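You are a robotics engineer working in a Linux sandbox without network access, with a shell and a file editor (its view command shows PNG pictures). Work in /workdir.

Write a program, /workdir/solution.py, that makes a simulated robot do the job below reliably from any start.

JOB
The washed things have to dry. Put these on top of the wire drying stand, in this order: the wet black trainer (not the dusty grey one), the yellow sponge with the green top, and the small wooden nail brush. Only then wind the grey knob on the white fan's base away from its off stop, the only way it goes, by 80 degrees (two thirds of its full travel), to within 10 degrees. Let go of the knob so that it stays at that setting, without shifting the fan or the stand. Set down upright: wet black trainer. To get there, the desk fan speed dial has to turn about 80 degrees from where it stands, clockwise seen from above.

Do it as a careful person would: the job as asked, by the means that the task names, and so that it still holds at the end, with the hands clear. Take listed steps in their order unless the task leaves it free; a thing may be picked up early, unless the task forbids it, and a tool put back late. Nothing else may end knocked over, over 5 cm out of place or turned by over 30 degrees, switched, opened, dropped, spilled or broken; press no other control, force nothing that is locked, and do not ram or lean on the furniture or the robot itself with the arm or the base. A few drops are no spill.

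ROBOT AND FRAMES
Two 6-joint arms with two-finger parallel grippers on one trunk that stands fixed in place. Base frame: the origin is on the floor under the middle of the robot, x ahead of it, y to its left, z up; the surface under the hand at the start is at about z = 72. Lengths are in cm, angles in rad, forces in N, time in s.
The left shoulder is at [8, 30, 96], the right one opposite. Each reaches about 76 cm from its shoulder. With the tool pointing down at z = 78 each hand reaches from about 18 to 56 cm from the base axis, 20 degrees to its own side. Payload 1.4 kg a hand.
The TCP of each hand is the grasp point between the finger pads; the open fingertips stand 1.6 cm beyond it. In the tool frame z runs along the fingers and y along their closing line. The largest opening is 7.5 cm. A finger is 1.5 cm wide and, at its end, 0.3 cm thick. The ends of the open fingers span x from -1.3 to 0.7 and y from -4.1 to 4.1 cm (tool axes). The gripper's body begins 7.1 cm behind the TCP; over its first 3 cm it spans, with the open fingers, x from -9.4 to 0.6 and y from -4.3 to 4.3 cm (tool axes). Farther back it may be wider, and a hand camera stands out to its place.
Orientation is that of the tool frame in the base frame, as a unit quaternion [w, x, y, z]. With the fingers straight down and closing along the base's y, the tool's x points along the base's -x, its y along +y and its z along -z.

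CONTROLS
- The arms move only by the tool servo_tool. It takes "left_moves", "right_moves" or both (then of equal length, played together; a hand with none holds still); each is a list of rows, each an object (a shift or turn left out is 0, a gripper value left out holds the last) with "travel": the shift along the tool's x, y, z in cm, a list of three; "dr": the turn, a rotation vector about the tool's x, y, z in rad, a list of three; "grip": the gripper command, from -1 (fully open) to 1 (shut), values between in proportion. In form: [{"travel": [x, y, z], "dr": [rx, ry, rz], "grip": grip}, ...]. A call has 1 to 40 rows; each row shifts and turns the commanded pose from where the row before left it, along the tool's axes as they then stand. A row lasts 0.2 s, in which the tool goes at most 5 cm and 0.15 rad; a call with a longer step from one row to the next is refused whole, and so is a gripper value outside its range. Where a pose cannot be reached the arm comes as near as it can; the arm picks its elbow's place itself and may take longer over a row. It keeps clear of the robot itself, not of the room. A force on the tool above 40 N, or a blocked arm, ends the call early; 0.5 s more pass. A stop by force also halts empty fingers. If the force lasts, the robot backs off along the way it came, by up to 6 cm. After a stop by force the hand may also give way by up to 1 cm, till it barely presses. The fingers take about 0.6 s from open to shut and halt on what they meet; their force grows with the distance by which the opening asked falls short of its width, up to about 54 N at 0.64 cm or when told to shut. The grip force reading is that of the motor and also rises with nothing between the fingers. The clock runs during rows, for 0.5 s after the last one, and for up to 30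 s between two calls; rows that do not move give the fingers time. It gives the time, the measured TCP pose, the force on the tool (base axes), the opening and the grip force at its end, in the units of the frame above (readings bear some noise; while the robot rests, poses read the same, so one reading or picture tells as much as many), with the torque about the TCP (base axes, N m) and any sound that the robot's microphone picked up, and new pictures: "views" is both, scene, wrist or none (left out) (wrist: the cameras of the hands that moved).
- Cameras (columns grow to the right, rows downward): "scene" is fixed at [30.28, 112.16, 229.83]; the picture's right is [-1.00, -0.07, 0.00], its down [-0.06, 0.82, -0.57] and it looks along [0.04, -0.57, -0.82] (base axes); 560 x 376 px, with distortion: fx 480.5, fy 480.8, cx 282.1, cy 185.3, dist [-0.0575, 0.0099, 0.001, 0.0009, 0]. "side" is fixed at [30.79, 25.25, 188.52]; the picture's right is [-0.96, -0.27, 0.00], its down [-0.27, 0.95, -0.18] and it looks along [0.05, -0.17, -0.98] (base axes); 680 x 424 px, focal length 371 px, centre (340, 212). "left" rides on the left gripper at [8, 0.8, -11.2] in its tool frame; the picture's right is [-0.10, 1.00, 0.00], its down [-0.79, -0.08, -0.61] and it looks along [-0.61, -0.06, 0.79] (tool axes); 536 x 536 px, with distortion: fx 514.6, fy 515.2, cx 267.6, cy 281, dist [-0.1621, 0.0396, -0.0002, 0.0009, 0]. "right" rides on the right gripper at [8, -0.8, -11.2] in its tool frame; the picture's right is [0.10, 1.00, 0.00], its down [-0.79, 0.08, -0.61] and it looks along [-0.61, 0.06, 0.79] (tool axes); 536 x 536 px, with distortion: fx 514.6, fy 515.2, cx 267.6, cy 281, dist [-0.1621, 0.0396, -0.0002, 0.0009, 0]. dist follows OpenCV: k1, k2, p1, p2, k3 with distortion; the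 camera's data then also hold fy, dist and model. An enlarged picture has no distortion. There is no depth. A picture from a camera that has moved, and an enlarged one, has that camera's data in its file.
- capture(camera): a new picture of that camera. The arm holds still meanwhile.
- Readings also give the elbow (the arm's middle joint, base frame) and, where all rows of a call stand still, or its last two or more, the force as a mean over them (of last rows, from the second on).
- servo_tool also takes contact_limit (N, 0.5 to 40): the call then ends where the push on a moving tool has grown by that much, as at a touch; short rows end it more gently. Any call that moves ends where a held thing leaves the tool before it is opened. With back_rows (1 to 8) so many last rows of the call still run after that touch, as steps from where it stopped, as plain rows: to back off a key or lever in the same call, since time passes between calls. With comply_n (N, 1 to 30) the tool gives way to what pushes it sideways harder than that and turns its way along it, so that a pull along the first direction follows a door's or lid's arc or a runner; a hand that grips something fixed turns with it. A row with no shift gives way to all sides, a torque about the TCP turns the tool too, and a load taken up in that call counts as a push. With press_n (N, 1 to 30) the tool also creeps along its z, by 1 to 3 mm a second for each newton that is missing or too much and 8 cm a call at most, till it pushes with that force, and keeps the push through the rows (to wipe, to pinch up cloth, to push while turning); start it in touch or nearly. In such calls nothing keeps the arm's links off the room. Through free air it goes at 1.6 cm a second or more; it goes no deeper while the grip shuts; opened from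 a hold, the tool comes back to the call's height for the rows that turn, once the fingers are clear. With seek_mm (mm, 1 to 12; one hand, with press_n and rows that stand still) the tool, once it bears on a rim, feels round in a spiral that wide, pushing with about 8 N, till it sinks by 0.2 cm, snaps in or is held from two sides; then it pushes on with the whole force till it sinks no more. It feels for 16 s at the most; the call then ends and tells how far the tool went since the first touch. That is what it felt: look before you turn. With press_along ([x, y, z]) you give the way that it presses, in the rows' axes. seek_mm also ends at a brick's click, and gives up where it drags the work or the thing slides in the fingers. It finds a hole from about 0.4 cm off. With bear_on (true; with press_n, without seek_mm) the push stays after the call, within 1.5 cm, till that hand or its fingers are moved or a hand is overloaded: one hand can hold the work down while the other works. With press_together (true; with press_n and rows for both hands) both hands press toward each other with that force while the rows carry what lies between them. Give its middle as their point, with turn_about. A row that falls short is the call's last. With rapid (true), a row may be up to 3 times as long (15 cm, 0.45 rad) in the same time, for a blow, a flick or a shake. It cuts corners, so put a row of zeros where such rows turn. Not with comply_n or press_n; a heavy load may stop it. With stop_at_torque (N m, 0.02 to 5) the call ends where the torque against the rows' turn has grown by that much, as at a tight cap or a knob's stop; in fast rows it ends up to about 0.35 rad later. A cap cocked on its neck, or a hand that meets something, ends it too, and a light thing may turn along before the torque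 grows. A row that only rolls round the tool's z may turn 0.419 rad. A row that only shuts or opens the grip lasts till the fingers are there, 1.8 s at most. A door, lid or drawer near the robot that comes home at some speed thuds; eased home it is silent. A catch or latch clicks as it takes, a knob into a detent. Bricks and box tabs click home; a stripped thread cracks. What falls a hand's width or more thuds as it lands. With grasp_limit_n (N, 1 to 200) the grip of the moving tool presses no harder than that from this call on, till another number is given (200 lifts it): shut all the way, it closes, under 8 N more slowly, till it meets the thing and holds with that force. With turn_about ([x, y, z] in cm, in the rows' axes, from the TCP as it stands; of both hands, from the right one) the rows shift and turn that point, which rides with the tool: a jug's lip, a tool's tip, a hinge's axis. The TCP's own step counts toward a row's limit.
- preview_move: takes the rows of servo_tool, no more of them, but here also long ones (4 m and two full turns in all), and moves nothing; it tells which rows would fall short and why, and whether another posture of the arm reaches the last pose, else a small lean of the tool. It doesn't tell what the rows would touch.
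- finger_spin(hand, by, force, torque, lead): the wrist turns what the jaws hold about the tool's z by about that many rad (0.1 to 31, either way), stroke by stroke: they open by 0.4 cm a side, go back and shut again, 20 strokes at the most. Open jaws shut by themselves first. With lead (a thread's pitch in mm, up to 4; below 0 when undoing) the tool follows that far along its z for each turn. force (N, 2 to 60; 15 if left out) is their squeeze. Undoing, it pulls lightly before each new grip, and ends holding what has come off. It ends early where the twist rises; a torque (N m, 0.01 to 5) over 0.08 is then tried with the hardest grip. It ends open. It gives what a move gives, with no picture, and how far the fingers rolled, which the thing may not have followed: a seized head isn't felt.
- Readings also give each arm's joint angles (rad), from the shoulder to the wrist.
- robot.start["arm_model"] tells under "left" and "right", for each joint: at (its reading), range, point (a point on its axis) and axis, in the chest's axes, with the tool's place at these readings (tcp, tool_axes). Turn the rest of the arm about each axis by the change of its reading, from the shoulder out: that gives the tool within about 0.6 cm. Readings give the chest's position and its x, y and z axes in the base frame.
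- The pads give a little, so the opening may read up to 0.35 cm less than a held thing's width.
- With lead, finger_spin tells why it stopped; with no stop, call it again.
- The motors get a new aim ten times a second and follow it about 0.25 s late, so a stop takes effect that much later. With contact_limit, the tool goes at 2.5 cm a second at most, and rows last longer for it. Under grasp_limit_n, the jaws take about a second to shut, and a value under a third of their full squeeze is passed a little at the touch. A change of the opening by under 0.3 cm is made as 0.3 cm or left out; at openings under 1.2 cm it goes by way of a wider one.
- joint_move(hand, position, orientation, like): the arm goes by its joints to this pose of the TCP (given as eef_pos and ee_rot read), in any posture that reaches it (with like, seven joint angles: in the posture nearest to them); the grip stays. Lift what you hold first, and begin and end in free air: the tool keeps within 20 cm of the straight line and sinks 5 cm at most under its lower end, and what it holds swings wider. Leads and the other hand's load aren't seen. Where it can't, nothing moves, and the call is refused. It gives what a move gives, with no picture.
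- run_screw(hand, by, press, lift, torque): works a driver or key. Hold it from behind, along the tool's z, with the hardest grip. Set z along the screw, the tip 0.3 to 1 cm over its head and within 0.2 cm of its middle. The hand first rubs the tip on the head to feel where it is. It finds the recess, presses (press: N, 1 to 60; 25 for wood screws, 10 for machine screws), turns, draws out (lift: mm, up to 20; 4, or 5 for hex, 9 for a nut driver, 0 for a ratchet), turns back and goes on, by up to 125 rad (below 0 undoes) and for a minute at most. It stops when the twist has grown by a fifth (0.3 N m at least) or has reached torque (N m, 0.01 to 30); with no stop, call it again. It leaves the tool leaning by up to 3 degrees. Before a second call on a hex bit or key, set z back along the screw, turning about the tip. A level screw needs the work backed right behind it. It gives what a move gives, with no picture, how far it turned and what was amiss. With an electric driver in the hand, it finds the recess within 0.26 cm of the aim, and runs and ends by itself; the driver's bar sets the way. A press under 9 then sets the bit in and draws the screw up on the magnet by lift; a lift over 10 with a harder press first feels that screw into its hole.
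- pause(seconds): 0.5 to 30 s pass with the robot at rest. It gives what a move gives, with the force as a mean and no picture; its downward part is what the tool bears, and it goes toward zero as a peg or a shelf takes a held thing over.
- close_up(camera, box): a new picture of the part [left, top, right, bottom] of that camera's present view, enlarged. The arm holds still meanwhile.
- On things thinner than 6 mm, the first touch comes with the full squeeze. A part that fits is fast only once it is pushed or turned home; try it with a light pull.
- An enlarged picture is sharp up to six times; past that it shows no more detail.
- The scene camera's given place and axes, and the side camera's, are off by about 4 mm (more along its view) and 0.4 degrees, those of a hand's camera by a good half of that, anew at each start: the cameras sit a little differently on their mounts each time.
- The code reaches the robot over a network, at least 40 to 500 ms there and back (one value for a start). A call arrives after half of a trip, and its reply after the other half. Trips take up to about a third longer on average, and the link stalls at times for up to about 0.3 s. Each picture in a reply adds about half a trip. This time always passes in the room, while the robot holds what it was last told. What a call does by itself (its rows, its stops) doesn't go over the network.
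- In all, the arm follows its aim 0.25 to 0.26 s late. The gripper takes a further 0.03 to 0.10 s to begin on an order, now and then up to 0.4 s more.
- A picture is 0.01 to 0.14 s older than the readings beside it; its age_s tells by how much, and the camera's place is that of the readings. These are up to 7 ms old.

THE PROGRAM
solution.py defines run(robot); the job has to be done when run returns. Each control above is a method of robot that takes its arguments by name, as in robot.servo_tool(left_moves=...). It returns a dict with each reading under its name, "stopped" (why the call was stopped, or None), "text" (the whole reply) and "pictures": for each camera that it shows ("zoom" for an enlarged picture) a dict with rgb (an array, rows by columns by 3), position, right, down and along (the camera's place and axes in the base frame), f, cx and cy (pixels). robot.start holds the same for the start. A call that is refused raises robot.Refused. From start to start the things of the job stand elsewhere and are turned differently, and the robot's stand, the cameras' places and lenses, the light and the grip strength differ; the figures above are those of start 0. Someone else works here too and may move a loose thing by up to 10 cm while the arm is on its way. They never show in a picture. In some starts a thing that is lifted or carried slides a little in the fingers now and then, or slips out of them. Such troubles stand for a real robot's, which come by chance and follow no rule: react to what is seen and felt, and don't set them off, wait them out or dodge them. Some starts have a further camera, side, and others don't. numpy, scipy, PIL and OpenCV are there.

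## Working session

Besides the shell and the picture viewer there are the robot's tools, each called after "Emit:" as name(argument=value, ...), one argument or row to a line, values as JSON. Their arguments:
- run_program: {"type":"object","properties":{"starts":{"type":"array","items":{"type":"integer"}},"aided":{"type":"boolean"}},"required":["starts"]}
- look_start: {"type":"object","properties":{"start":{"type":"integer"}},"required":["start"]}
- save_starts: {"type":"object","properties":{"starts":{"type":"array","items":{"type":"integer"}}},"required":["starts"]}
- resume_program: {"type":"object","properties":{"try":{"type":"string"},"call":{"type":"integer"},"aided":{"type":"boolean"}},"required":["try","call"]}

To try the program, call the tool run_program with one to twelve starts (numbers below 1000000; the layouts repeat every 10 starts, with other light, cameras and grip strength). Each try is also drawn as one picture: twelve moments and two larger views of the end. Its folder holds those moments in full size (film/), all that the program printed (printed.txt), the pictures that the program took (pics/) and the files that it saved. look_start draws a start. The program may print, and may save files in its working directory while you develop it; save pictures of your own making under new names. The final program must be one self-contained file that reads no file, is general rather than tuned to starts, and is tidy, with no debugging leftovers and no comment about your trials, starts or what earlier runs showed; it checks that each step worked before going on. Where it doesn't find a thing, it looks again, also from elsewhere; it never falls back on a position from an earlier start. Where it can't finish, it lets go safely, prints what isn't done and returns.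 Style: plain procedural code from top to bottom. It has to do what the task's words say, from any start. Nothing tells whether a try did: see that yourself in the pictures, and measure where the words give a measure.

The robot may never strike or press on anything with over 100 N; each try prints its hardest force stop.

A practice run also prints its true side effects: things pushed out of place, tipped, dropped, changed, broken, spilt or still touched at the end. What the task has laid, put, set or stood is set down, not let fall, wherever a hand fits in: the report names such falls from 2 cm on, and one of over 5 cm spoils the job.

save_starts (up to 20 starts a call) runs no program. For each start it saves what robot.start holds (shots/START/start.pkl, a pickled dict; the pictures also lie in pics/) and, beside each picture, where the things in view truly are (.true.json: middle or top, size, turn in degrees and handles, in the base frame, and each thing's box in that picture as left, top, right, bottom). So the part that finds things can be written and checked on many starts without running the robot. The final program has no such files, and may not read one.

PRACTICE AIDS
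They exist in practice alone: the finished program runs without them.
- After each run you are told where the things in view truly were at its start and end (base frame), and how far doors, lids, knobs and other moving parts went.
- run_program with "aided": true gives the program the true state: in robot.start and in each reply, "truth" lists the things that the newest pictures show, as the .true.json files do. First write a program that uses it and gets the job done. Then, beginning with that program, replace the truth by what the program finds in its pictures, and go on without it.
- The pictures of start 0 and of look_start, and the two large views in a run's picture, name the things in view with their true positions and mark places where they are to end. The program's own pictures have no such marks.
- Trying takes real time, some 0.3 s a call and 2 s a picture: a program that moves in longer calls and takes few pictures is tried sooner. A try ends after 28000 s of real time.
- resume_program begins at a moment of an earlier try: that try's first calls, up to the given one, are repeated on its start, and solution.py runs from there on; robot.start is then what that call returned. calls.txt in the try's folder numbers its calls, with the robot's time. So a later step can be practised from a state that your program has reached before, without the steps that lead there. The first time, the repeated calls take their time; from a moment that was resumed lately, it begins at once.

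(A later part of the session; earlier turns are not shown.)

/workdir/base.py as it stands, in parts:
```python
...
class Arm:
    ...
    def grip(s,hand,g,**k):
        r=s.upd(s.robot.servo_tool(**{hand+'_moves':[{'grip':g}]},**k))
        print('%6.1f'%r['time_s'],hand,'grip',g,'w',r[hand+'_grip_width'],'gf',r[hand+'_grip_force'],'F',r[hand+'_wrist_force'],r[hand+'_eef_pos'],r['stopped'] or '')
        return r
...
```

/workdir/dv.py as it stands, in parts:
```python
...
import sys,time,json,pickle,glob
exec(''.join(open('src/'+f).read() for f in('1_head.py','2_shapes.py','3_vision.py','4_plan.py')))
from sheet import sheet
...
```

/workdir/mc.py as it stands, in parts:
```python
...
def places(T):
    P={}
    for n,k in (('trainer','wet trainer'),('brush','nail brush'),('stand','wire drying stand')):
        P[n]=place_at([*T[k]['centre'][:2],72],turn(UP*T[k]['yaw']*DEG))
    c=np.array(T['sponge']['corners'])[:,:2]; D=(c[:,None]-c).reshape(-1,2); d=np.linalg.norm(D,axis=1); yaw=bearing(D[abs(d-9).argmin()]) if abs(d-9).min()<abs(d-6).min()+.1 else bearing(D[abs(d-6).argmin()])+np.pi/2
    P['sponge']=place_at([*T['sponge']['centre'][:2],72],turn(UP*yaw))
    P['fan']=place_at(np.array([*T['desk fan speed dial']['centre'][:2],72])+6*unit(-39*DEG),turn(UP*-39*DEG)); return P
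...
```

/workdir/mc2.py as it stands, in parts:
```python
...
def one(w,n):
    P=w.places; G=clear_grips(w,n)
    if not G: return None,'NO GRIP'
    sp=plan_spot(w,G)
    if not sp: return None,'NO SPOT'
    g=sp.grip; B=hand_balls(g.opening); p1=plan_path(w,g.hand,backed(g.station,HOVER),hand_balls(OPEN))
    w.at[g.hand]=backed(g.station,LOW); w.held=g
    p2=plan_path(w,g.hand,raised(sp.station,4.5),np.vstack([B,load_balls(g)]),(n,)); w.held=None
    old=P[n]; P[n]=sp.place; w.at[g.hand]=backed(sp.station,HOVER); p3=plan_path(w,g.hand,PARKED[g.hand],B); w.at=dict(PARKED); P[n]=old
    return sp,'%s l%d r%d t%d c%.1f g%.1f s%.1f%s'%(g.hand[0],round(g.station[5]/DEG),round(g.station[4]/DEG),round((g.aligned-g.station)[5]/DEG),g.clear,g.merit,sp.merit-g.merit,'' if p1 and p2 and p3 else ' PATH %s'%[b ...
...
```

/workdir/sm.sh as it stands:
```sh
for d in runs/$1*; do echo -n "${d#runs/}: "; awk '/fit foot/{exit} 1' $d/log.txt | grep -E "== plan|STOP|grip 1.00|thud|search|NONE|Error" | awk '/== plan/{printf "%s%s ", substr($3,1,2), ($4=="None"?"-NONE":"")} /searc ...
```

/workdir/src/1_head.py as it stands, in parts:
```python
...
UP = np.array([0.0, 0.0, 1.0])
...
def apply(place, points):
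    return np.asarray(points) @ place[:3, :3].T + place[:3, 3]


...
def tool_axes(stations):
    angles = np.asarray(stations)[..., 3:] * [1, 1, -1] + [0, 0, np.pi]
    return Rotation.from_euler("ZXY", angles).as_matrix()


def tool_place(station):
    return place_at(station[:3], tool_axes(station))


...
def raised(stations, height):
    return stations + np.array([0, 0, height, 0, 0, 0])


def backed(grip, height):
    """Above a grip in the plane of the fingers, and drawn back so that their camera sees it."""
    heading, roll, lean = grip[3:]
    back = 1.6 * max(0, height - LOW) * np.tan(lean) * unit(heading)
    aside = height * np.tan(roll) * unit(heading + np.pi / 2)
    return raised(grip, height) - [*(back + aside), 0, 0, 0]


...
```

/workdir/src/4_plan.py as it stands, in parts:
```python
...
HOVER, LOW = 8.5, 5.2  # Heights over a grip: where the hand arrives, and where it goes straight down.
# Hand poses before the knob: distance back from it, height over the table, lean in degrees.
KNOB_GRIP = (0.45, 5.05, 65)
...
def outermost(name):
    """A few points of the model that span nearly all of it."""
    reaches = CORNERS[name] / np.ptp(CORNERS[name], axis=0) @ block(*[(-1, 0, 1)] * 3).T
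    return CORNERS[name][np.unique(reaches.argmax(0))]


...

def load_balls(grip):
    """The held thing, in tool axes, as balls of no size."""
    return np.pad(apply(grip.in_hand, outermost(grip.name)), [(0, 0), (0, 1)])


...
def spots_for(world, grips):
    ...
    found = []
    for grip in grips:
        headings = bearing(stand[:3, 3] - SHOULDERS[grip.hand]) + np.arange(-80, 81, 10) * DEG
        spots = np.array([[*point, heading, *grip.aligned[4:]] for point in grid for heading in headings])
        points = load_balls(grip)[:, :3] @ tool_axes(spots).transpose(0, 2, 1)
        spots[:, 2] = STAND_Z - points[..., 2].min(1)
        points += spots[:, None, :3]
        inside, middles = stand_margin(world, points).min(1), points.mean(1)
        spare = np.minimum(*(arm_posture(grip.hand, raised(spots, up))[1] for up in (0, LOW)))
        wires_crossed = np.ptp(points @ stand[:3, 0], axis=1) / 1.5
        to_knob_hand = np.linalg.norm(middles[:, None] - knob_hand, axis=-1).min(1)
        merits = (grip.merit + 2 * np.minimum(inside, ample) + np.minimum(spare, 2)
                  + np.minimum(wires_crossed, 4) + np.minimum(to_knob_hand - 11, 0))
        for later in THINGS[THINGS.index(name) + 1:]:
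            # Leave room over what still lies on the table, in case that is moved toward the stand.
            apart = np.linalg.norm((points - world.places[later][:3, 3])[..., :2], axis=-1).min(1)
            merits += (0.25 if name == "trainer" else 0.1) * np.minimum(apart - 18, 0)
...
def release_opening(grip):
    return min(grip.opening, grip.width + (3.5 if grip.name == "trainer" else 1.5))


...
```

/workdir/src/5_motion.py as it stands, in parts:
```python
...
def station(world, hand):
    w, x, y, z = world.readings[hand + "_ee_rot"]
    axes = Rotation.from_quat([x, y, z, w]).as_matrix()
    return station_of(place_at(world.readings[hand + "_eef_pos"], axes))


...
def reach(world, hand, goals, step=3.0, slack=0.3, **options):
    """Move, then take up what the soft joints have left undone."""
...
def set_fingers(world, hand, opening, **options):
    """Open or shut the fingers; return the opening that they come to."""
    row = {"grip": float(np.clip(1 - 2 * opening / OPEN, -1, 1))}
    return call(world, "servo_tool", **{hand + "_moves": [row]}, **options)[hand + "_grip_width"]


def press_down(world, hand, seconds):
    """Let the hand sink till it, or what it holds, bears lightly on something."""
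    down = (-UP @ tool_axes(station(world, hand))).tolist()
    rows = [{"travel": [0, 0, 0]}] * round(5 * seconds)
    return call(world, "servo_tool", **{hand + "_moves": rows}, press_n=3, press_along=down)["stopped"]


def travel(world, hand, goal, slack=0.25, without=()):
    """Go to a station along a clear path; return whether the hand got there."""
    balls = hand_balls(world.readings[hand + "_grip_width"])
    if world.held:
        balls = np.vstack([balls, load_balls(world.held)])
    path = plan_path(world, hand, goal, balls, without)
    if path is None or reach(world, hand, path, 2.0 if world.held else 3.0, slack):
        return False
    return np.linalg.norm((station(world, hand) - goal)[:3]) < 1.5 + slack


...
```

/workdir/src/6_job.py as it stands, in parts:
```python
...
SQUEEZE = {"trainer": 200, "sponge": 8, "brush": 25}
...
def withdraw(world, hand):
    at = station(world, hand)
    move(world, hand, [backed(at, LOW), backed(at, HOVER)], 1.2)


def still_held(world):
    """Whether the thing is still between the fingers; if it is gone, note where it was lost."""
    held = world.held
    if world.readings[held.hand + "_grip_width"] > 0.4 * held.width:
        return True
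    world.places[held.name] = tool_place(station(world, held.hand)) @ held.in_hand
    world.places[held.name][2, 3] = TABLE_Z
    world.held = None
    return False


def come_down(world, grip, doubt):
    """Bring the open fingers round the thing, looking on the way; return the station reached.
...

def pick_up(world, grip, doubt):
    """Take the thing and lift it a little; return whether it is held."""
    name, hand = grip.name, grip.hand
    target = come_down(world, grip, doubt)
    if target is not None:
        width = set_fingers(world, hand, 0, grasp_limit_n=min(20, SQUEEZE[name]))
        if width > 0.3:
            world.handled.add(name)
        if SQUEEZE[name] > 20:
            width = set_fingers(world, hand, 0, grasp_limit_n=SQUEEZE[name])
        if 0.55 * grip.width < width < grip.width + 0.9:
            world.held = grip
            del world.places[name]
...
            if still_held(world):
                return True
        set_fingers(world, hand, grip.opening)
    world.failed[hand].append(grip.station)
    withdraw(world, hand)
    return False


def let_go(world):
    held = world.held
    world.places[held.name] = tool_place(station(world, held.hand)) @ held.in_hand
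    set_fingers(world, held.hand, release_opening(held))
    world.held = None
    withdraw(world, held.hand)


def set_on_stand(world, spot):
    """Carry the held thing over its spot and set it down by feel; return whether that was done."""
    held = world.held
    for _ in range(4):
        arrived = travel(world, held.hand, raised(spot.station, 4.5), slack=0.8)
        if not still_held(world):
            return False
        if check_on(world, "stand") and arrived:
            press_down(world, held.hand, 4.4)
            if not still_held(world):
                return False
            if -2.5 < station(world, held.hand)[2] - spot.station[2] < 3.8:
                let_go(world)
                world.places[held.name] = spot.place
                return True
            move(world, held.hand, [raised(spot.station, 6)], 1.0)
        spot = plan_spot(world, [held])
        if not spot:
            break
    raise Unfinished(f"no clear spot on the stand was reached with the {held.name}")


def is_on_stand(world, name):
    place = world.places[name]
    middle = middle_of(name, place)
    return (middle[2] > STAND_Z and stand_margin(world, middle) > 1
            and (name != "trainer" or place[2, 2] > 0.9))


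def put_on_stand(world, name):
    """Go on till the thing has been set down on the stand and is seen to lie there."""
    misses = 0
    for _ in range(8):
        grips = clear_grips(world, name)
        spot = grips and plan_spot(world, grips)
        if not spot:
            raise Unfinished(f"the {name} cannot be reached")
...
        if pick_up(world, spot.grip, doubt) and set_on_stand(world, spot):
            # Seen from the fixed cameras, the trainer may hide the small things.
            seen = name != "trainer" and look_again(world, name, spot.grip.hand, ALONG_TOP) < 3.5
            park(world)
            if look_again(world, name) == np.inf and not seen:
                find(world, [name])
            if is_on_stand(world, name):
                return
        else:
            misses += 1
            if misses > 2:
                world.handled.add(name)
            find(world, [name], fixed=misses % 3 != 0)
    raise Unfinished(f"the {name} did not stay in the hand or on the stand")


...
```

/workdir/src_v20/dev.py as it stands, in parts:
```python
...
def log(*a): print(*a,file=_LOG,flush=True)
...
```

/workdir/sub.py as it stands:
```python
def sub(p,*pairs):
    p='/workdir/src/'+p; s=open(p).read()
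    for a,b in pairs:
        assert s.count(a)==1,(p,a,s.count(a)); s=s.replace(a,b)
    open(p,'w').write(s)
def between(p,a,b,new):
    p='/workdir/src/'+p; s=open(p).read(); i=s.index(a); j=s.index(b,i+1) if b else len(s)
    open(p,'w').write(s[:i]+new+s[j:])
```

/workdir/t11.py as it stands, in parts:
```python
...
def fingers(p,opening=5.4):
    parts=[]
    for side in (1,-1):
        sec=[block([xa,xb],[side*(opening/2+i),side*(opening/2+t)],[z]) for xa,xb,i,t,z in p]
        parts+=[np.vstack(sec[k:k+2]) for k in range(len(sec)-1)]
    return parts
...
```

```bash
cd /workdir && cat > sl.py <<'E'
import re,glob,sys
for d in sorted(sum((glob.glob('runs/%s*'%a) for a in sys.argv[1:]),[])):
    try: L=open(d+'/log.txt').read().split('\n')
    except: continue
    T={}; n=None; out=''; on=False
    for l in L:
        m=re.match(r'== plan (\w+)',l)
        if m: n=m[1]
        m=re.match(r'\s+truth (wet trainer|sponge|nail brush) \[(.*?)\] (\S*) ?(\S*)',l)
        if m: T[m[1].split()[-1]]=(eval(m[2])[2],m[4])
        m=re.match(r'\s*[\d.]+ [lr] n\d+ (grip \S+|PRESS)? ?(\S+) (\S+) (\S+) \S+ \S+ \S+ w (\S+)',l)
        if m and n:
            z=float(m[4]); oz,tl=T.get(n,({'trainer':77.5,'sponge':73.6,'brush':73.7}[n],'0'))
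            if m[1]=='grip 1.00': on=True; base=z-oz; w0=m[5]; seq=[]
            elif on and m[1] and m[1].startswith('grip'):
                on=False
                if seq and (n=='trainer' or max(s[0] for s in seq)>1.2): out+=' | %s w%s '%(n[:2],w0)+' '.join('%.1f/%s/%s'%s for s in (seq[0],seq[len(seq)//2],seq[-1]))
            elif on: seq.append((z-oz-base,tl,m[5]))
    print(d[5:],out)
E
python3 sl.py 013 014 019 02 | cut -c1-170
```

```text
013_start11  | tr w0.63 0.4/3/0.63 1.4/5/0.63 1.7/7/0.61
013_start12  | tr w0.87 0.0/1/0.85 -0.5/4/0.85 -0.6/4/0.85
013_start13  | tr w0.67 -0.3/5/0.67 10.5/0/0.0 21.5/0/0.0 | tr w0.73 -0.1/4/0.67 0.8/4/0.67 0.5/3/0.67
013_start14  | tr w0.64 0.3/7/0.64 0.1/6/0.64 0.0/4/0.64
013_start15  | tr w0.63 0.8/5/0.59 2.0/15/0.59 1.1/8/0.59
013_start16  | tr w0.92 0.0/7/0.92 1.1/7/0.9 1.1/7/0.88 | br w3.53 3.6/0/0.0 3.6/0/0.0 3.6/0/0.0
013_start8  | tr w0.9 0.5/3/0.87 -0.1/2/0.87 -0.2/1/0.87
013_start9  | tr w1.0 -0.3/4/0.98 0.2/2/0.98 0.2/1/0.98
014_start40  | tr w0.88 0.0/5/0.88 -0.1/1/0.88 -0.2/1/0.88
014_start41  | tr w0.68 0.4/4/0.67 2.0/10/0.63 1.8/8/0.63
014_start42  | tr w0.92 -0.0/1/0.89 -0.5/3/0.89 -0.3/2/0.89 | br w2.97 1.5/0/0.0 1.5/0/0.0 1.5/0/0.0
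014_start43  | tr w0.72 -0.3/5/0.72 0.8/4/0.72 0.2/2/0.72
014_start44  | tr w0.56 0.1/8/0.56 -0.1/8/0.56 0.1/7/0.56
014_start45  | tr w0.63 -0.1/4/0.63 0.3/1/0.63 0.2/1/0.63
014_start46  | tr w0.87 0.3/6/0.85 0.9/7/0.72 0.9/5/0.73
014_start47  | tr w0.94 -0.1/3/0.94 0.2/1/0.94 0.3/0/0.94
014_start48  | tr w0.87 2.7/3/0.58 2.7/6/0.58 2.3/3/0.58
014_start49  | tr w0.97 -0.2/3/0.9 0.2/1/0.9 0.2/1/0.9
019_start42 
019_start47 
019_start49 
019_start50 
019_start52 
019_start53 
019_start58 
019_start59 
020_start60  | tr w0.87 -0.0/3/0.87 0.4/4/0.87 -0.0/1/0.87
020_start61 
020_start62  | tr w0.59 -0.2/7/0.59 -0.9/4/0.59 -0.9/4/0.59
020_start63 
020_start64  | tr w0.56 0.2/5/0.56 -0.1/4/0.56 -0.2/4/0.56
020_start65  | tr w0.97 -0.3/6/0.95 0.8/4/0.95 0.9/5/0.95
020_start66  | tr w0.95 0.1/6/0.95 0.0/2/0.95 0.0/2/0.95
020_start67  | tr w0.68 -0.4/4/0.68 0.4/1/0.68 0.3/0/0.68
020_start68  | tr w0.86 0.6/3/0.86 0.1/1/0.86 0.1/1/0.86
020_start69  | tr w0.78 -0.3/6/0.75 0.4/1/0.75 0.4/0/0.73
021_start61  | tr w0.76 0.2/2/0.76 1.1/4/0.76 1.0/2/0.76
021_start63  | tr w0.67 -0.5/6/0.67 1.9/3/0.67 0.2/2/0.67
021_start66  | tr w0.98 0.1/5/0.95 0.1/1/0.95 0.2/1/0.95
021_start68  | tr w0.84 0.6/4/0.84 0.0/4/0.84 -0.1/2/0.84
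022_start70  | tr w0.79 0.0/3/0.78 0.5/4/0.77 0.1/1/0.77
022_start71  | tr w0.81 3.3/4/0.47 4.2/9/0.47 4.1/8/0.47
022_start72  | tr w0.89 0.2/3/0.84 -0.6/5/0.84 -0.6/5/0.84
022_start74  | tr w0.89 0.4/2/0.89 0.3/2/0.89 0.2/1/0.89
022_start75  | tr w0.9 -0.2/3/0.9 0.8/6/0.9 0.7/4/0.9
022_start78  | tr w0.86 0.5/3/0.86 -0.0/3/0.86 -0.1/1/0.86
```

```bash
cd /workdir && python3 - <<'E'
from sub import *
sub('4_plan.py',('''# Hand poses before the knob''','''SAG = {"trainer": 3.5, "sponge": 1.0, "brush": 1.0}  # How far a thing may slide down in the fingers.
# Hand poses before the knob'''),
('''def load_balls(grip):
    """The held thing, in tool axes, as balls of no size."""
    return np.pad(apply(grip.in_hand, outermost(grip.name)), [(0, 0), (0, 1)])''','''def load_balls(grip, sag=0.0):
    """The held thing, in tool axes, as balls of no size."""
    points = apply(grip.in_hand, outermost(grip.name)) - sag * UP @ tool_axes(grip.aligned)
    return np.pad(points, [(0, 0), (0, 1)])'''),
("raised(spots, up))[1] for up in (0, LOW)))","raised(spots, up))[1] for up in (0, SAG[name] + 4)))"))
sub('5_motion.py',("load_balls(world.held)]","load_balls(world.held, SAG[world.held.name])]"))
sub('6_job.py',("> 0.4 * held.width","> 0.28 * held.width"),
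('''    held = world.held
    for _ in range(4):
        arrived = travel(world, held.hand, raised(spot.station, 4.5), slack=0.8)''','''    held = world.held
    height = SAG[held.name] + 3.7
    for _ in range(4):
        arrived = travel(world, held.hand, raised(spot.station, height), slack=0.8)'''),
("press_down(world, held.hand, 4.4)","press_down(world, held.hand, 1.5 + height / 1.6)"),
("- spot.station[2] < 3.8:","- spot.station[2] < height - 1:"),
("[raised(spot.station, 6)], 1.0)","[raised(spot.station, height + 1.5)], 1.0)"))
between('6_job.py','def pick_up','def set_on_stand','''def let_go(world):
    held = world.held
    world.places[held.name] = tool_place(station(world, held.hand)) @ held.in_hand
    set_fingers(world, held.hand, release_opening(held))
    world.held = None
    withdraw(world, held.hand)


def pick_up(world, grip, misses):
    """Take the thing and lift it a little; return whether it is held."""
    name, hand = grip.name, grip.hand
    target = come_down(world, grip, min(2.4 + 0.6 * misses, 3.5) if name == "trainer" else 3.5)
    if target is not None:
        width = set_fingers(world, hand, 0, grasp_limit_n=min(20, SQUEEZE[name]))
        if width > 0.3:
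            world.handled.add(name)
        if SQUEEZE[name] > 20:
            width = set_fingers(world, hand, 0, grasp_limit_n=SQUEEZE[name])
        if 0.55 * grip.width < width < grip.width + 0.9:
            world.held = grip
            del world.places[name]
            reach(world, hand, [backed(target, LOW)], 1.0, slack=1.0)
            if still_held(world):
                thinned = world.readings[hand + "_grip_width"] < 0.75 * width
                if name != "trainer" or not thinned or misses > 2:
                    return True
                # The collar has slid down to the fingertips: put it back and take it anew.
                press_down(world, hand, 4.4)
                let_go(world)
                return False
        set_fingers(world, hand, grip.opening)
    world.failed[hand].append(grip.station)
    withdraw(world, hand)
    return False


''')
sub('6_job.py',('''        doubt = min(2.4 + 0.6 * misses, 3.5) if name == "trainer" else 3.5
        if pick_up(world, spot.grip, doubt) and''','''        if pick_up(world, spot.grip, misses) and'''))
E
sed -i 's/raised(sp.station,4.5),np.vstack(\[B,load_balls(g)\])/raised(sp.station,SAG[n]+3.7),np.vstack([B,load_balls(g,SAG[n])])/' mc2.py; ./build.sh dev; grep -h -B3 -A4 STOP runs/022_start70/log.txt | cut -c1-170
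```

```text
1331 solution.py
 163.7 l n1  29.1 11.4 77.3 -120.2 27.1 28.1 w 6.17 F [-1  2  4]  
 165.1 l n3  30.4 10.8 76.0 -120.1 28.2 28.1 w 6.17 F [-4  1  3]  
 166.3 l n2  30.6 10.6 75.0 -120.2 28.2 28.1 w 6.17 F [-4  4 11]  
 167.4 l n1  30.5 10.6 75.0 -119.7 28.0 28.8 w 6.16 F [1 1 1] STOP stopped in row 1 (left hand): the force on the tool changed by as much as w 
   fit brush #20 q 0.80 up [0. 0.] moved 0.4 err [-0.2 -1.3 -0.7 -3.2] tilt 0
      truth nail brush [31.7, 11.9, 73.7] 63.0 1 
 170.2 l n1 grip 1.00 30.7 10.5 75.1 -120.2 28.5 28.1 w 3.84 F [1 0 1]  
 171.1 l n1 grip 1.00 30.7 10.5 75.1 -120.2 28.6 28.1 w 3.82 F [0 1 2]  
```

Emit:
run_program(
  starts=[71,80,81,82,83,84,85,86,87,88,89],
  aided=true,
)

```text
start 71: the program ran to its end; ended at 408 s after 196 calls; force stops 0; side effects: nail brush tipped; picture: runs/023_start71/film.png
truly, at the start (base frame, cm): wet trainer middle [33.0, 32.4, 77.5], turned -66.0 degrees; wire drying stand top [58.2, 3.7, 84.8], turned -93.0 degrees; sponge middle [34.2, -17.0, 73.6]; nail brush middle [38.3, 10.6, 73.7], turned 118.0 degrees; desk fan speed dial middle [61.3, -28.2, 76.7], turned to 0.0 degrees (shut 0.0, open 120.0); desk fan vanes middle [63.5, -30.0, 98.5], turned to -0.6 degrees (shut 0.0, open 180.0); desk fan middle [66.7, -32.6, 91.9], turned -129.0 degrees; wire drying stand middle [58.2, 3.7, 78.4], turned -93.0 degrees
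truly, at the end (base frame, cm): wet trainer middle [57.8, 11.7, 90.3], turned -25.0 degrees; wire drying stand top [58.2, 3.7, 84.8], turned -93.0 degrees; sponge middle [54.2, -5.9, 86.4]; nail brush middle [57.1, 2.3, 86.5], turned 154.0 degrees; desk fan speed dial middle [61.3, -28.1, 76.7], turned to 79.4 degrees (shut 0.0, open 120.0); desk fan vanes middle [63.5, -30.0, 98.5], turned to 92627.0 degrees (shut 0.0, open 180.0)
truly, parts that move: desk fan speed dial turns from 0 (shut) to 120 (open) degrees: 0 at the start, 0 to 79.4 on the way, 79.4 at the end; desk fan vanes turns from 0 (shut) to 180 (open) degrees: -0.6 at the start, -0.6 to 92627 on the way, 92627 at the end
Done: trainer, sponge and brush are on the stand, and the knob is set.

start 80: the program ran to its end; ended at 828 s after 352 calls; force stops 0; side effects: sponge tipped; sponge on the floor; sponge was dropped, not set down; picture: runs/023_start80/film.png
truly, at the start (base frame, cm): wet trainer middle [39.6, 39.9, 77.5], turned -78.0 degrees; wire drying stand top [57.4, 5.8, 84.8], turned -154.0 degrees; sponge middle [38.1, -32.7, 73.6]; nail brush middle [31.5, 12.0, 73.7], turned 63.0 degrees; desk fan speed dial middle [61.3, -28.2, 76.7], turned to 0.0 degrees (shut 0.0, open 120.0); desk fan vanes middle [63.5, -30.0, 98.5], turned to -0.6 degrees (shut 0.0, open 180.0); desk fan middle [66.7, -32.6, 91.9], turned -129.0 degrees; wire drying stand middle [57.4, 5.8, 78.4], turned -154.0 degrees
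truly, at the end (base frame, cm): wet trainer middle [60.4, 9.9, 90.3], turned -27.0 degrees; wire drying stand top [57.4, 5.8, 84.8], turned -154.0 degrees; sponge middle [-56.9, -38.1, 3.3]; nail brush middle [31.5, 12.0, 73.7], turned 63.0 degrees; desk fan speed dial middle [61.3, -28.2, 76.7], turned to 0.0 degrees (shut 0.0, open 120.0); desk fan vanes middle [63.5, -30.0, 98.5], turned to -0.6 degrees (shut 0.0, open 180.0)
truly, parts that move: desk fan speed dial turns from 0 (shut) to 120 (open) degrees: 0 at the start, 0 to 0 on the way, 0 at the end; desk fan vanes turns from 0 (shut) to 180 (open) degrees: -0.6 at the start, -0.6 to -0.6 on the way, -0.6 at the end
Not done: sponge on the stand, brush on the stand, knob set (the sponge did not stay in the hand or on the stand).

start 81: the program ran to its end; ended at 285 s after 136 calls; force stops 0; side effects: none; picture: runs/023_start81/film.png
truly, at the start (base frame, cm): wet trainer middle [33.0, 32.4, 77.5], turned -66.0 degrees; wire drying stand top [58.2, 3.7, 84.8], turned -93.0 degrees; sponge middle [34.2, -17.0, 73.6]; nail brush middle [38.3, 10.6, 73.7], turned 118.0 degrees; desk fan speed dial middle [61.3, -28.2, 76.7], turned to 0.0 degrees (shut 0.0, open 120.0); desk fan vanes middle [63.5, -30.0, 98.5], turned to -0.6 degrees (shut 0.0, open 180.0); desk fan middle [66.7, -32.6, 91.9], turned -129.0 degrees; wire drying stand middle [58.2, 3.7, 78.4], turned -93.0 degrees
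truly, at the end (base frame, cm): wet trainer middle [58.9, 11.6, 90.3], turned -33.0 degrees; wire drying stand top [58.2, 3.7, 84.8], turned -93.0 degrees; sponge middle [53.6, -5.1, 86.4]; nail brush middle [54.3, 3.9, 86.5], turned 153.0 degrees; desk fan speed dial middle [61.3, -28.1, 76.7], turned to 79.1 degrees (shut 0.0, open 120.0); desk fan vanes middle [63.5, -30.0, 98.5], turned to 93409.5 degrees (shut 0.0, open 180.0)
truly, parts that move: desk fan speed dial turns from 0 (shut) to 120 (open) degrees: 0 at the start, 0 to 79.1 on the way, 79.1 at the end; desk fan vanes turns from 0 (shut) to 180 (open) degrees: -0.6 at the start, -0.6 to 93409.5 on the way, 93409.5 at the end
Done: trainer, sponge and brush are on the stand, and the knob is set.

start 82: the program ran to its end; ended at 328 s after 149 calls; force stops 0; side effects: none; picture: runs/023_start82/film.png
truly, at the start (base frame, cm): wet trainer middle [42.0, 41.7, 77.5], turned -95.0 degrees; wire drying stand top [60.4, 4.9, 84.8], turned -96.0 degrees; sponge middle [46.3, -22.0, 73.6]; nail brush middle [35.2, 1.8, 73.7], turned 12.0 degrees; desk fan speed dial middle [66.3, -28.2, 76.7], turned to 0.0 degrees (shut 0.0, open 120.0); desk fan vanes middle [68.5, -30.0, 98.5], turned to -0.6 degrees (shut 0.0, open 180.0); desk fan middle [71.7, -32.6, 91.9], turned -129.0 degrees; wire drying stand middle [60.4, 4.9, 78.4], turned -96.0 degrees
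truly, at the end (base frame, cm): wet trainer middle [61.4, 11.7, 90.3], turned -41.0 degrees; wire drying stand top [60.4, 4.9, 84.8], turned -96.0 degrees; sponge middle [58.2, -2.6, 86.4]; nail brush middle [54.1, 6.9, 86.5], turned 64.0 degrees; desk fan speed dial middle [66.3, -28.1, 76.7], turned to 77.9 degrees (shut 0.0, open 120.0)
truly, parts that move: desk fan speed dial turns from 0 (shut) to 120 (open) degrees: 0 at the start, 0 to 77.9 on the way, 77.9 at the end; desk fan vanes turns from 0 (shut) to 180 (open) degrees: -0.6 at the start, -0.6 to 90027.3 on the way, 90027.3 at the end
Done: trainer, sponge and brush are on the stand, and the knob is set.

start 83: the program ran to its end; ended at 269 s after 119 calls; force stops 0; side effects: none; picture: runs/023_start83/film.png
truly, at the start (base frame, cm): wet trainer middle [49.3, 30.1, 77.5], turned 180.0 degrees; wire drying stand top [58.8, 0.8, 84.8], turned -180.0 degrees; sponge middle [33.5, -22.6, 73.6]; nail brush middle [28.6, 0.5, 73.7], turned 42.0 degrees; desk fan speed dial middle [61.3, -28.2, 76.7], turned to 0.0 degrees (shut 0.0, open 120.0); desk fan vanes middle [63.5, -30.0, 98.5], turned to -0.6 degrees (shut 0.0, open 180.0); desk fan middle [66.7, -32.6, 91.9], turned -129.0 degrees; wire drying stand middle [58.8, 0.8, 78.4], turned -180.0 degrees
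truly, at the end (base frame, cm): wet trainer middle [53.5, 7.1, 90.3], turned 157.0 degrees; wire drying stand top [58.8, 0.8, 84.8], turned -180.0 degrees; sponge middle [63.9, -6.4, 86.4]; nail brush middle [51.5, -6.7, 86.5], turned 0.0 degrees; desk fan speed dial middle [61.6, -25.9, 76.7], turned to 0.0 degrees (shut 0.0, open 120.0); desk fan vanes middle [63.5, -28.1, 98.5], turned to 2.2 degrees (shut 0.0, open 180.0)
truly, parts that move: desk fan speed dial turns from 0 (shut) to 120 (open) degrees: 0 at the start, 0 to 0 on the way, 0 at the end; desk fan vanes turns from 0 (shut) to 180 (open) degrees: -0.6 at the start, -0.6 to 2.7 on the way, 2.2 at the end
Not done: knob set (the knob cannot be reached).

start 84: the program ran to its end; ended at 349 s after 155 calls; force stops 0; side effects: none; picture: runs/023_start84/film.png
truly, at the start (base frame, cm): wet trainer middle [32.7, 36.1, 77.5], turned 26.0 degrees; wire drying stand top [53.4, -0.4, 84.8], turned 166.0 degrees; sponge middle [29.0, -14.1, 73.6]; nail brush middle [27.9, 9.2, 73.7], turned -127.0 degrees; desk fan speed dial middle [56.3, -33.2, 76.7], turned to 0.0 degrees (shut 0.0, open 120.0); desk fan vanes middle [58.5, -35.0, 98.5], turned to -0.6 degrees (shut 0.0, open 180.0); desk fan middle [61.7, -37.6, 91.9], turned -129.0 degrees; wire drying stand middle [53.4, -0.4, 78.4], turned 166.0 degrees; desk fan cord middle [76.3, -47.8, 73.2]
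truly, at the end (base frame, cm): wet trainer middle [53.7, 8.8, 90.3], turned -16.0 degrees; wire drying stand top [53.4, -0.4, 84.8], turned 166.0 degrees; sponge middle [56.9, -6.6, 86.4]; nail brush middle [43.3, -5.3, 86.5], turned -70.0 degrees; desk fan speed dial middle [56.3, -33.1, 76.7], turned to 79.3 degrees (shut 0.0, open 120.0); desk fan vanes middle [58.5, -34.9, 98.5], turned to 92929.9 degrees (shut 0.0, open 180.0); desk fan middle [61.7, -37.6, 91.9], turned -130.0 degrees
truly, parts that move: desk fan speed dial turns from 0 (shut) to 120 (open) degrees: 0 at the start, 0 to 79.3 on the way, 79.3 at the end; desk fan vanes turns from 0 (shut) to 180 (open) degrees: -0.6 at the start, -0.6 to 92929.9 on the way, 92929.9 at the end
Done: trainer, sponge and brush are on the stand, and the knob is set.

start 85: the program ran to its end; ended at 330 s after 147 calls; force stops 0; side effects: none; picture: runs/023_start85/film.png
truly, at the start (base frame, cm): wet trainer middle [51.5, 33.1, 77.5], turned -178.0 degrees; wire drying stand top [53.1, 4.3, 84.8], turned -80.0 degrees; sponge middle [38.5, -26.2, 73.6]; nail brush middle [29.2, 6.0, 73.7], turned 65.0 degrees; desk fan speed dial middle [61.3, -28.2, 76.7], turned to 0.0 degrees (shut 0.0, open 120.0); desk fan vanes middle [63.5, -30.0, 98.5], turned to -0.6 degrees (shut 0.0, open 180.0); desk fan middle [66.7, -32.6, 91.9], turned -129.0 degrees; wire drying stand middle [53.1, 4.3, 78.4], turned -80.0 degrees
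truly, at the end (base frame, cm): wet trainer middle [52.7, 9.7, 90.3], turned 167.0 degrees; wire drying stand top [53.1, 4.3, 84.8], turned -80.0 degrees; sponge middle [58.9, -2.8, 86.4]; nail brush middle [46.7, -1.8, 86.5], turned 65.0 degrees; desk fan speed dial middle [61.3, -28.2, 76.7], turned to 79.0 degrees (shut 0.0, open 120.0); desk fan vanes middle [63.5, -30.0, 98.5], turned to 100627.4 degrees (shut 0.0, open 180.0)
truly, parts that move: desk fan speed dial turns from 0 (shut) to 120 (open) degrees: 0 at the start, 0 to 79 on the way, 79 at the end; desk fan vanes turns from 0 (shut) to 180 (open) degrees: -0.6 at the start, -0.6 to 100627 on the way, 100627 at the end
Done: trainer, sponge and brush are on the stand, and the knob is set.

start 86: the program ran to its end; ended at 142 s after 40 calls; force stops 0; side effects: none; picture: runs/023_start86/film.png
truly, at the start (base frame, cm): wet trainer middle [53.0, 39.5, 77.5], turned 133.0 degrees; wire drying stand top [49.1, 2.7, 84.8], turned 91.0 degrees; sponge middle [29.5, -24.0, 73.6]; nail brush middle [29.2, 13.4, 73.7], turned -105.0 degrees; desk fan speed dial middle [61.3, -28.2, 76.7], turned to 0.0 degrees (shut 0.0, open 120.0); desk fan vanes middle [63.5, -30.0, 98.5], turned to -0.6 degrees (shut 0.0, open 180.0); desk fan middle [66.7, -32.6, 91.9], turned -129.0 degrees; wire drying stand middle [49.1, 2.7, 78.4], turned 91.0 degrees
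truly, at the end (base frame, cm): wet trainer middle [40.8, 3.4, 90.3], turned 88.0 degrees; wire drying stand top [49.1, 2.7, 84.8], turned 91.0 degrees; sponge middle [29.5, -24.0, 73.6]; nail brush middle [29.2, 13.4, 73.7], turned -105.0 degrees; desk fan speed dial middle [61.3, -28.2, 76.7], turned to 0.0 degrees (shut 0.0, open 120.0); desk fan vanes middle [63.5, -30.0, 98.5], turned to -0.6 degrees (shut 0.0, open 180.0); wire drying stand middle [49.1, 2.7, 78.4], turned 91.0 degrees
truly, parts that move: desk fan speed dial turns from 0 (shut) to 120 (open) degrees: 0 at the start, 0 to 0 on the way, 0 at the end; desk fan vanes turns from 0 (shut) to 180 (open) degrees: -0.6 at the start, -0.6 to -0.6 on the way, -0.6 at the end
Not done: trainer on the stand, sponge on the stand, brush on the stand, knob set (the trainer cannot be reached).

start 87: the program ran to its end; ended at 334 s after 144 calls; force stops 0; side effects: none; picture: runs/023_start87/film.png
truly, at the start (base frame, cm): wet trainer middle [43.2, 36.4, 77.5], turned 170.0 degrees; wire drying stand top [58.0, 5.5, 84.8], turned 83.0 degrees; sponge middle [44.2, -23.5, 73.6]; nail brush middle [36.4, 16.0, 73.7], turned 152.0 degrees; desk fan speed dial middle [66.3, -28.2, 76.7], turned to 0.0 degrees (shut 0.0, open 120.0); desk fan vanes middle [68.5, -30.0, 98.5], turned to -0.6 degrees (shut 0.0, open 180.0); wire drying stand middle [58.0, 5.5, 78.4], turned 83.0 degrees; desk fan middle [71.7, -32.6, 91.9], turned -129.0 degrees
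truly, at the end (base frame, cm): wet trainer middle [57.2, 14.9, 90.3], turned 159.0 degrees; wire drying stand top [58.0, 5.5, 84.8], turned 83.0 degrees; sponge middle [61.5, -2.3, 86.4]; nail brush middle [55.3, 4.9, 86.5], turned -166.0 degrees; desk fan speed dial middle [66.3, -28.1, 76.7], turned to 78.1 degrees (shut 0.0, open 120.0)
truly, parts that move: desk fan speed dial turns from 0 (shut) to 120 (open) degrees: 0 at the start, 0 to 78.1 on the way, 78.1 at the end; desk fan vanes turns from 0 (shut) to 180 (open) degrees: -0.6 at the start, -0.6 to 66370.9 on the way, 66370.9 at the end
Done: trainer, sponge and brush are on the stand, and the knob is set.

start 88: the program ran to its end; ended at 285 s after 132 calls; force stops 0; side effects: none; picture: runs/023_start88/film.png
truly, at the start (base frame, cm): wet trainer middle [36.9, 36.9, 77.5], turned 47.0 degrees; wire drying stand top [49.9, 3.6, 84.8], turned 176.0 degrees; sponge middle [30.0, -29.0, 73.6]; nail brush middle [24.9, 5.3, 73.7], turned 91.0 degrees; desk fan speed dial middle [56.3, -28.2, 76.7], turned to 0.0 degrees (shut 0.0, open 120.0); wire drying stand middle [49.9, 3.6, 78.4], turned 176.0 degrees; desk fan vanes middle [58.5, -30.0, 98.5], turned to -0.6 degrees (shut 0.0, open 180.0); desk fan middle [61.7, -32.6, 91.9], turned -129.0 degrees
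truly, at the end (base frame, cm): wet trainer middle [55.7, 2.8, 90.3], turned -64.0 degrees; wire drying stand top [49.9, 3.6, 84.8], turned 176.0 degrees; sponge middle [42.2, -1.3, 86.4]; nail brush middle [40.7, 9.1, 86.5], turned 117.0 degrees; desk fan speed dial middle [56.3, -28.2, 76.7], turned to 78.7 degrees (shut 0.0, open 120.0); desk fan vanes middle [58.5, -30.0, 98.5], turned to 95529.5 degrees (shut 0.0, open 180.0); desk fan middle [61.7, -32.6, 91.9], turned -129.0 degrees; wire drying stand middle [49.9, 3.6, 78.4], turned 176.0 degrees
truly, parts that move: desk fan speed dial turns from 0 (shut) to 120 (open) degrees: 0 at the start, 0 to 78.7 on the way, 78.7 at the end; desk fan vanes turns from 0 (shut) to 180 (open) degrees: -0.6 at the start, -0.6 to 95529.5 on the way, 95529.5 at the end
Done: trainer, sponge and brush are on the stand, and the knob is set.

start 89: the program ran to its end; ended at 340 s after 146 calls; force stops 0; side effects: none; picture: runs/023_start89/film.png
truly, at the start (base frame, cm): wet trainer middle [46.7, 40.6, 77.5], turned -136.0 degrees; wire drying stand top [51.6, 4.8, 84.8], turned 89.0 degrees; sponge middle [28.9, -14.9, 73.6]; nail brush middle [29.2, 14.9, 73.7], turned 52.0 degrees; desk fan speed dial middle [61.3, -28.2, 76.7], turned to 0.0 degrees (shut 0.0, open 120.0); desk fan vanes middle [63.5, -30.0, 98.5], turned to -0.6 degrees (shut 0.0, open 180.0); desk fan middle [66.7, -32.6, 91.9], turned -129.0 degrees; wire drying stand middle [51.6, 4.8, 78.4], turned 89.0 degrees
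truly, at the end (base frame, cm): wet trainer middle [52.0, 12.2, 90.3], turned 154.0 degrees; wire drying stand top [51.6, 4.8, 84.8], turned 89.0 degrees; sponge middle [45.4, 2.5, 86.4]; nail brush middle [53.5, -4.1, 86.5], turned 28.0 degrees; desk fan speed dial middle [61.3, -28.2, 76.7], turned to 78.5 degrees (shut 0.0, open 120.0); desk fan vanes middle [63.5, -30.0, 98.5], turned to 94267.6 degrees (shut 0.0, open 180.0)
truly, parts that move: desk fan speed dial turns from 0 (shut) to 120 (open) degrees: 0 at the start, 0 to 78.5 on the way, 78.5 at the end; desk fan vanes turns from 0 (shut) to 180 (open) degrees: -0.6 at the start, -0.6 to 94267.6 on the way, 94267.6 at the end
Done: trainer, sponge and brush are on the stand, and the knob is set.
```

```bash
cd /workdir && ./sm.sh 023 | cut -c1-260; awk '/== plan sponge/{p=1} p' runs/023_start80/log.txt | cut -c1-150 | sed 's/  */ /g' | grep -v "path" | head -44
```

```text
023_start71: sf.78 ss.86 st.58 ss.68 sb.73 tr (0.78) (0.78) sp (4.93) br (3.75) (3.72) LEFT STOP sb.73 br (3.56) (3.56) LEFT STOP sb.38 sb.80 br sb.79 br (3.56) (3.56) |-2.1/0.0|78.6/79.4
023_start80: sf.92 ss.82 st.78 ss.81 sb.90 tr (0.68) (0.68) sp (4.1) ss.00 ss.00 ss.00 ss.00 ss.49 ss.00 ss.00 ss.00 ss.00 ss.00 sp ss.08 ss.00 ss.49 ss.00 ss.00 ss.00 ss.00 ss.00 ss.00 ss.00 sp ss.00 ss.48 ss.00 ss.00 ss.00 ss.00 ss.00 ss.00 ss.00 sp ss.07 ss
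023_start81: sf.87 ss.86 st.63 ss.78 sb.77 tr (0.78) (0.78) sp (4.96) br (3.74) (3.74) |-1.7/0.0|78.1/79.1
023_start82: sf.71 ss.83 st.61 ss.60 sb.57 tr (1.27) (0.97) sp (4.91) br sb.84 br (3.56) (3.56) |0.5/0.0|77.1/77.9
023_start83: sf.72 ss.85 st.70 ss.70 sb.56 tr st.66 tr (0.72) (0.72) sp (5.16) br (3.57) (3.54) |-0.2/0.0
023_start84: sf.83 ss.84 st.54 ss.70 sb.71 tr (0.97) (0.88) LEFT STOP st.51 tr (0.65) (0.63) sp (4.7) br (3.57) (3.55) |-1.9/0.0|77.5/79.3
023_start85: sf.89 ss.88 st.78 ss.79 sb.79 tr (0.66) (0.66) sp (4.74) br sb.87 br (3.57) (3.54) |-0.2/0.0|77.9/79.0
023_start86: sf.81 ss.76 st.71 ss.55 sb.60 tr (0.92) (0.88) st.41 st.55 
023_start87: sf.84 ss.86 st.64 ss.72 sb.74 tr st.63 tr (0.66) (0.66) sp (4.42) br (3.55) (3.55) |-2.1/0.0|76.5/78.1
023_start88: sf.90 ss.89 st.64 ss.80 sb.73 tr (0.88) (0.86) sp (4.43) br (3.56) (3.56) |-0.2/0.0|78.9/78.7
023_start89: sf.87 ss.85 st.68 ss.59 sb.69 tr st.67 tr (0.65) (0.68) sp (5.12) br (3.56) (3.56) |-1.6/0.0|76.5/78.5
== plan sponge ('right', '38.7 -33.3 74.3 -8.5 0.0 28.0', '4.4', '->', '53.8 -3.3 87.1 34.3 0.0 28.0', '15.4')
 104.3 r n1 grip -1.00 21.1 -33.0 100.0 -10.1 -0.1 14.9 w 7.49 F [1 0 0] 
 107.4 r n9 35.7 -32.9 83.4 -8.2 0.2 28.5 w 7.49 F [ 0 -1 2] 
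 fit sponge #10 q 0.89 up [0. 0.] moved 1.8 err [-0.8 -0.7 0.7 4.5] tilt None
 109.0 r n3 36.5 -33.1 80.4 -4.8 -0.3 27.3 w 7.49 F [-2 2 2] 
 109.9 r n1 37.4 -33.4 80.1 -4.4 -0.2 28.0 w 7.49 F [-4 0 1] 
 fit sponge #11 q 0.86 up [0. 0.] moved 0.2 err [-1. -0.8 0.7 4.3] tilt None
 111.1 r n1 grip -1.00 37.4 -33.4 80.1 -4.4 -0.2 28.0 w 7.49 F [-4 0 1] 
 112.1 r n2 37.8 -33.5 79.7 -4.6 0.1 28.8 w 7.49 F [3 1 1] 
 113.2 r n2 37.1 -33.5 78.5 -4.7 0.2 28.1 w 7.49 F [1 0 2] 
 114.0 r n1 37.0 -33.4 78.0 -4.4 0.0 27.7 w 7.49 F [-3 -1 4] 
 115.2 r n2 37.0 -33.4 76.7 -4.5 0.1 28.0 w 7.49 F [0 0 3] 
 truth sponge [38.1, -32.6, 73.7] 
 116.4 r n2 37.3 -33.4 75.3 -4.6 0.3 28.3 w 7.49 F [-2 0 3] 
 truth sponge [38.2, -32.5, 73.8] 
 117.2 r n1 37.3 -33.4 75.0 -4.5 0.3 28.3 w 7.49 F [-1 0 4] 
 fit sponge #12 q 0.53 up [0. 0.] moved 0.9 err [-0.6 -0.2 0.5 5.6] tilt None
 truth sponge [38.2, -32.6, 73.7] 
 120.8 r n1 grip 1.00 37.5 -33.1 75.1 -4.5 0.9 28.7 w 4.1 F [-1 0 4] 
 truth sponge [37.0, -32.3, 76.5] 
 122.6 r n6 36.2 -33.5 79.2 -4.7 -0.7 25.9 w 2.51 F [-3 -1 -2] 
 truth sponge [37.8, -32.5, 77.4] 
 123.6 r n2 37.0 -33.7 80.0 -4.9 -0.7 27.5 w 1.82 F [ 0 0 -3] 
 truth sponge [54.1, -2.8, 90.2] 
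 128.8 r n21 54.2 -3.5 93.1 33.6 -0.7 29.4 w 1.82 F [-8 -5 -3] 
 truth sponge [53.6, -2.6, 88.9] 
 129.8 r n2 53.8 -3.3 91.9 34.5 -0.3 27.8 w 1.82 F [-7 -4 -2] 
 fit stand #14 q 0.83 up [0. 0.] moved 0.1 err [ 0.4 -0.4 0. 0.7] tilt 0
 truth sponge [54.0, -2.3, 86.6] 
 135.6 r n22 PRESS 54.4 -3.0 88.9 34.5 -0.5 29.3 w 1.56 F [4 2 6] 
 truth sponge [21.9, -32.0, 96.4] 
 140.8 r n17 21.1 -33.5 99.6 -9.6 -1.1 12.9 w 1.1 F [ 1 2 -4] 
 search sponge #16 q 0.00 False 
 truth sponge [22.0, -32.0, 96.5] 
 146.3 l n1 grip -1.00 20.7 33.4 100.4 9.9 -0.0 15.1 w 7.49 F [0 0 0] 
 149.8 l n12 38.2 7.7 96.9 -33.8 -0.3 15.2 w 7.49 F [-7 5 -4] 
 search sponge #17 q 0.00 False 
 151.3 l n1 grip -1.00 38.2 7.7 97.0 -33.8 -0.3 15.3 w 7.49 F [-4 4 -2] 
 153.2 l n4 35.9 2.4 95.5 -43.3 -0.1 14.6 w 7.49 F [-1 1 0] 
 search sponge #18 q 0.00 False 
 154.6 l n1 grip -1.00 35.9 2.4 95.5 -43.3 -0.1 14.6 w 7.49 F [-4 2 -1] 
 157.3 l n7 32.5 18.6 95.1 -23.5 0.2 14.9 w 7.49 F [ 6 -3 3] 
 search sponge #19 q 0.00 False 
 160.9 l n8 20.8 33.1 99.7 10.1 0.1 15.0 w 7.49 F [ 2 -2 -1] 
```

```bash
cd /workdir && awk '/grip 1.00/{p=1} p' runs/023_start86/log.txt | cut -c1-150 | sed 's/  */ /g' | head -32; echo; grep -B8 -A3 "truth desk fan speed" runs/023_start83/log.txt | cut -c1-170 | sed 's/  */ /g' | head -36
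```

```text
 82.0 l n1 grip 1.00 55.1 33.8 78.2 -48.7 -8.5 27.7 w 0.92 F [2 1 1] 
 truth wet trainer [53.2, 39.7, 77.6] 132.0 1 
 83.0 l n1 grip 1.00 55.1 33.8 78.2 -49.0 -8.4 27.9 w 0.88 F [5 2 1] 
 truth wet trainer [52.8, 39.6, 80.5] 132.0 4 
 84.9 l n6 54.8 33.8 81.2 -49.0 -10.6 26.3 w 0.88 F [ 2 0 -4] 
 truth wet trainer [53.8, 39.7, 83.0] 132.0 2 
 86.2 l n3 55.7 34.1 83.7 -49.1 -8.4 28.0 w 0.88 F [-5 -2 -5] 
 path 48.6 24.0 97.6 -64.3 -8.3 28.0 > 44.1 12.6 97.8 -76.7 -8.1 28.0 > 38.2 -2.7 97.8 -93.3 -8.0 28.0
 truth wet trainer [40.8, 3.2, 97.4] 88.0 1 
 93.1 l n26 38.2 -2.5 97.9 -92.8 -6.3 27.1 w 0.88 F [-4 3 -4] 
 fit stand #7 q 0.78 up [0. 0.] moved 0.2 err [-0.5 -0.6 0. 0.1] tilt 0
 truth wet trainer [40.8, 3.2, 90.5] 88.0 1 
 101.3 l n30 PRESS 38.2 -2.5 91.1 -92.7 -6.6 26.9 w 0.88 F [ 5 -2 2] 
 truth wet trainer [40.8, 3.4, 90.3] 88.0 0 
 103.3 l n1 grip -0.17 38.2 -2.5 91.1 -92.8 -6.7 26.9 w 4.36 F [0 0 0] 
 105.8 l n9 39.3 0.0 98.9 -92.7 -6.0 26.5 w 4.36 F [-2 1 -2] 
 path 30.7 15.6 108.5 -44.0 -4.2 20.8 > 26.4 23.2 104.8 -20.2 -1.8 17.9 > 21.0 33.0 100.0 10.0 0.0 15.0
 110.7 l n17 21.2 33.0 100.2 9.8 -1.1 15.3 w 4.36 F [ 2 -1 1] 
 fit trainer #9 q 0.33 up [-0. -0.] moved 1.6 err [-0.5 -0.2 0. -4.4] tilt 0
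 search trainer #11 q 0.41 (array([40.5, 3. , 84.8]), array([0., 0., 1.])) err [-0.3 -0.4 0. -3.3] tilt 0
 129.4 l n1 grip -1.00 21.2 33.0 100.2 10.0 -0.9 15.6 w 7.48 F [1 1 2] 
 path 21.3 25.2 103.7 -15.2 -0.5 23.4 > 21.3 21.1 105.5 -28.2 0.0 27.3 > 21.3 18.4 106.7 -37.2 0.0 30.0
 132.2 l n8 20.9 18.8 106.3 -36.7 -0.3 29.4 w 7.48 F [-1 1 -3] 
 search trainer #12 q 0.55 (array([ 57.9, -32.5, 76.9]), array([ 0.6, 0.8, -0.2])) err [ 17.1 -35.9 -7.9 54.7] tilt 0
 path 20.9 21.4 105.1 -28.0 -0.3 26.7 > 20.9 24.8 103.6 -16.7 -0.1 23.3 > 21.0 33.0 100.0 10.0 0.0 15.0
 141.3 l n9 21.4 32.6 100.3 9.6 -0.2 15.8 w 7.48 F [-1 -2 -1] 
 fit trainer #14 q 0.16 up [ 4. 56.] moved 15.0 err [ 28.1 -35.2 -7.9 88.4] tilt 0
cpu 84.620687225

 path 35.9 -19.6 96.8 -4.7 -0.1 18.0 > 23.0 -31.2 99.6 -9.3 0.0 15.4 > 21.0 -33.0 100.0 -10.0 0.0 15.0
 223.7 r n14 20.7 -32.9 100.6 -10.2 -0.1 16.1 w 5.04 F [2 2 3] 
 fit brush #29 q 0.79 up [ 0. -0.] moved 0.2 err [ 0.1 0.1 0. -0.4] tilt 0
 fit trainer #31 q 0.66 up [0. 0.] moved 0.2 err [-0.7 0.2 0. 1.9] tilt 0
 fit sponge #33 q 0.79 up [-0. -0.] moved 0.0 err [ 0.4 -0.1 -0. 1. ] tilt None
 fit brush #35 q 0.79 up [ 0. -0.] moved 0.1 err [-0. 0.1 0. -0.9] tilt 0
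 227.3 r n1 grip -1.00 20.6 -32.8 100.5 -10.2 -0.1 15.8 w 7.44 F [0 0 1] 
 path 29.6 -35.2 96.8 7.5 -0.1 20.2 > 30.0 -35.4 96.6 8.1 -0.0 20.3 > 56.0 -44.7 84.5 45.6 0.0 20.0
 truth desk fan speed dial [61.4, -29.0, 76.8] 0.0
 231.8 r n16 53.7 -46.1 84.5 44.9 2.3 17.0 w 7.47 F [-16 5 -2] 
 truth desk fan speed dial [61.6, -28.5, 77.4] 0.0
 233.2 r n3 55.3 -45.0 84.8 45.8 1.2 19.3 w 7.47 F [-20 -1 2] 
 truth desk fan speed dial [61.7, -27.8, 77.5] 0.0
 233.9 r n1 56.3 -44.6 84.4 45.6 -0.4 20.5 w 7.47 F [-8 -4 1] 
 truth desk fan speed dial [61.7, -27.7, 77.6] 0.0
 fit foot #36 q 0.43 up [10. 4.] moved 9.7 err [ 0.4 3.8 -2. 61.6] tilt None
 path 28.9 -36.2 97.3 5.9 -0.2 19.9 > 28.5 -36.0 97.5 4.9 0.0 19.6 > 21.0 -33.0 100.0 -10.0 0.0 15.0
 truth desk fan speed dial [61.6, -25.9, 76.7] 0.0
 238.9 r n15 22.8 -31.4 96.9 -9.6 1.4 19.5 w 7.44 F [ 1 -1 0] 
 240.3 r n4 20.7 -32.8 99.7 -10.0 -0.1 14.5 w 7.44 F [-1 2 -2] 
 search fan #38 q 0.79 (array([ 65.7, -31.2, 72. ]), array([0., 0., 1.])) err [ -0.5 -1.5 0. -16.1] tilt None
```

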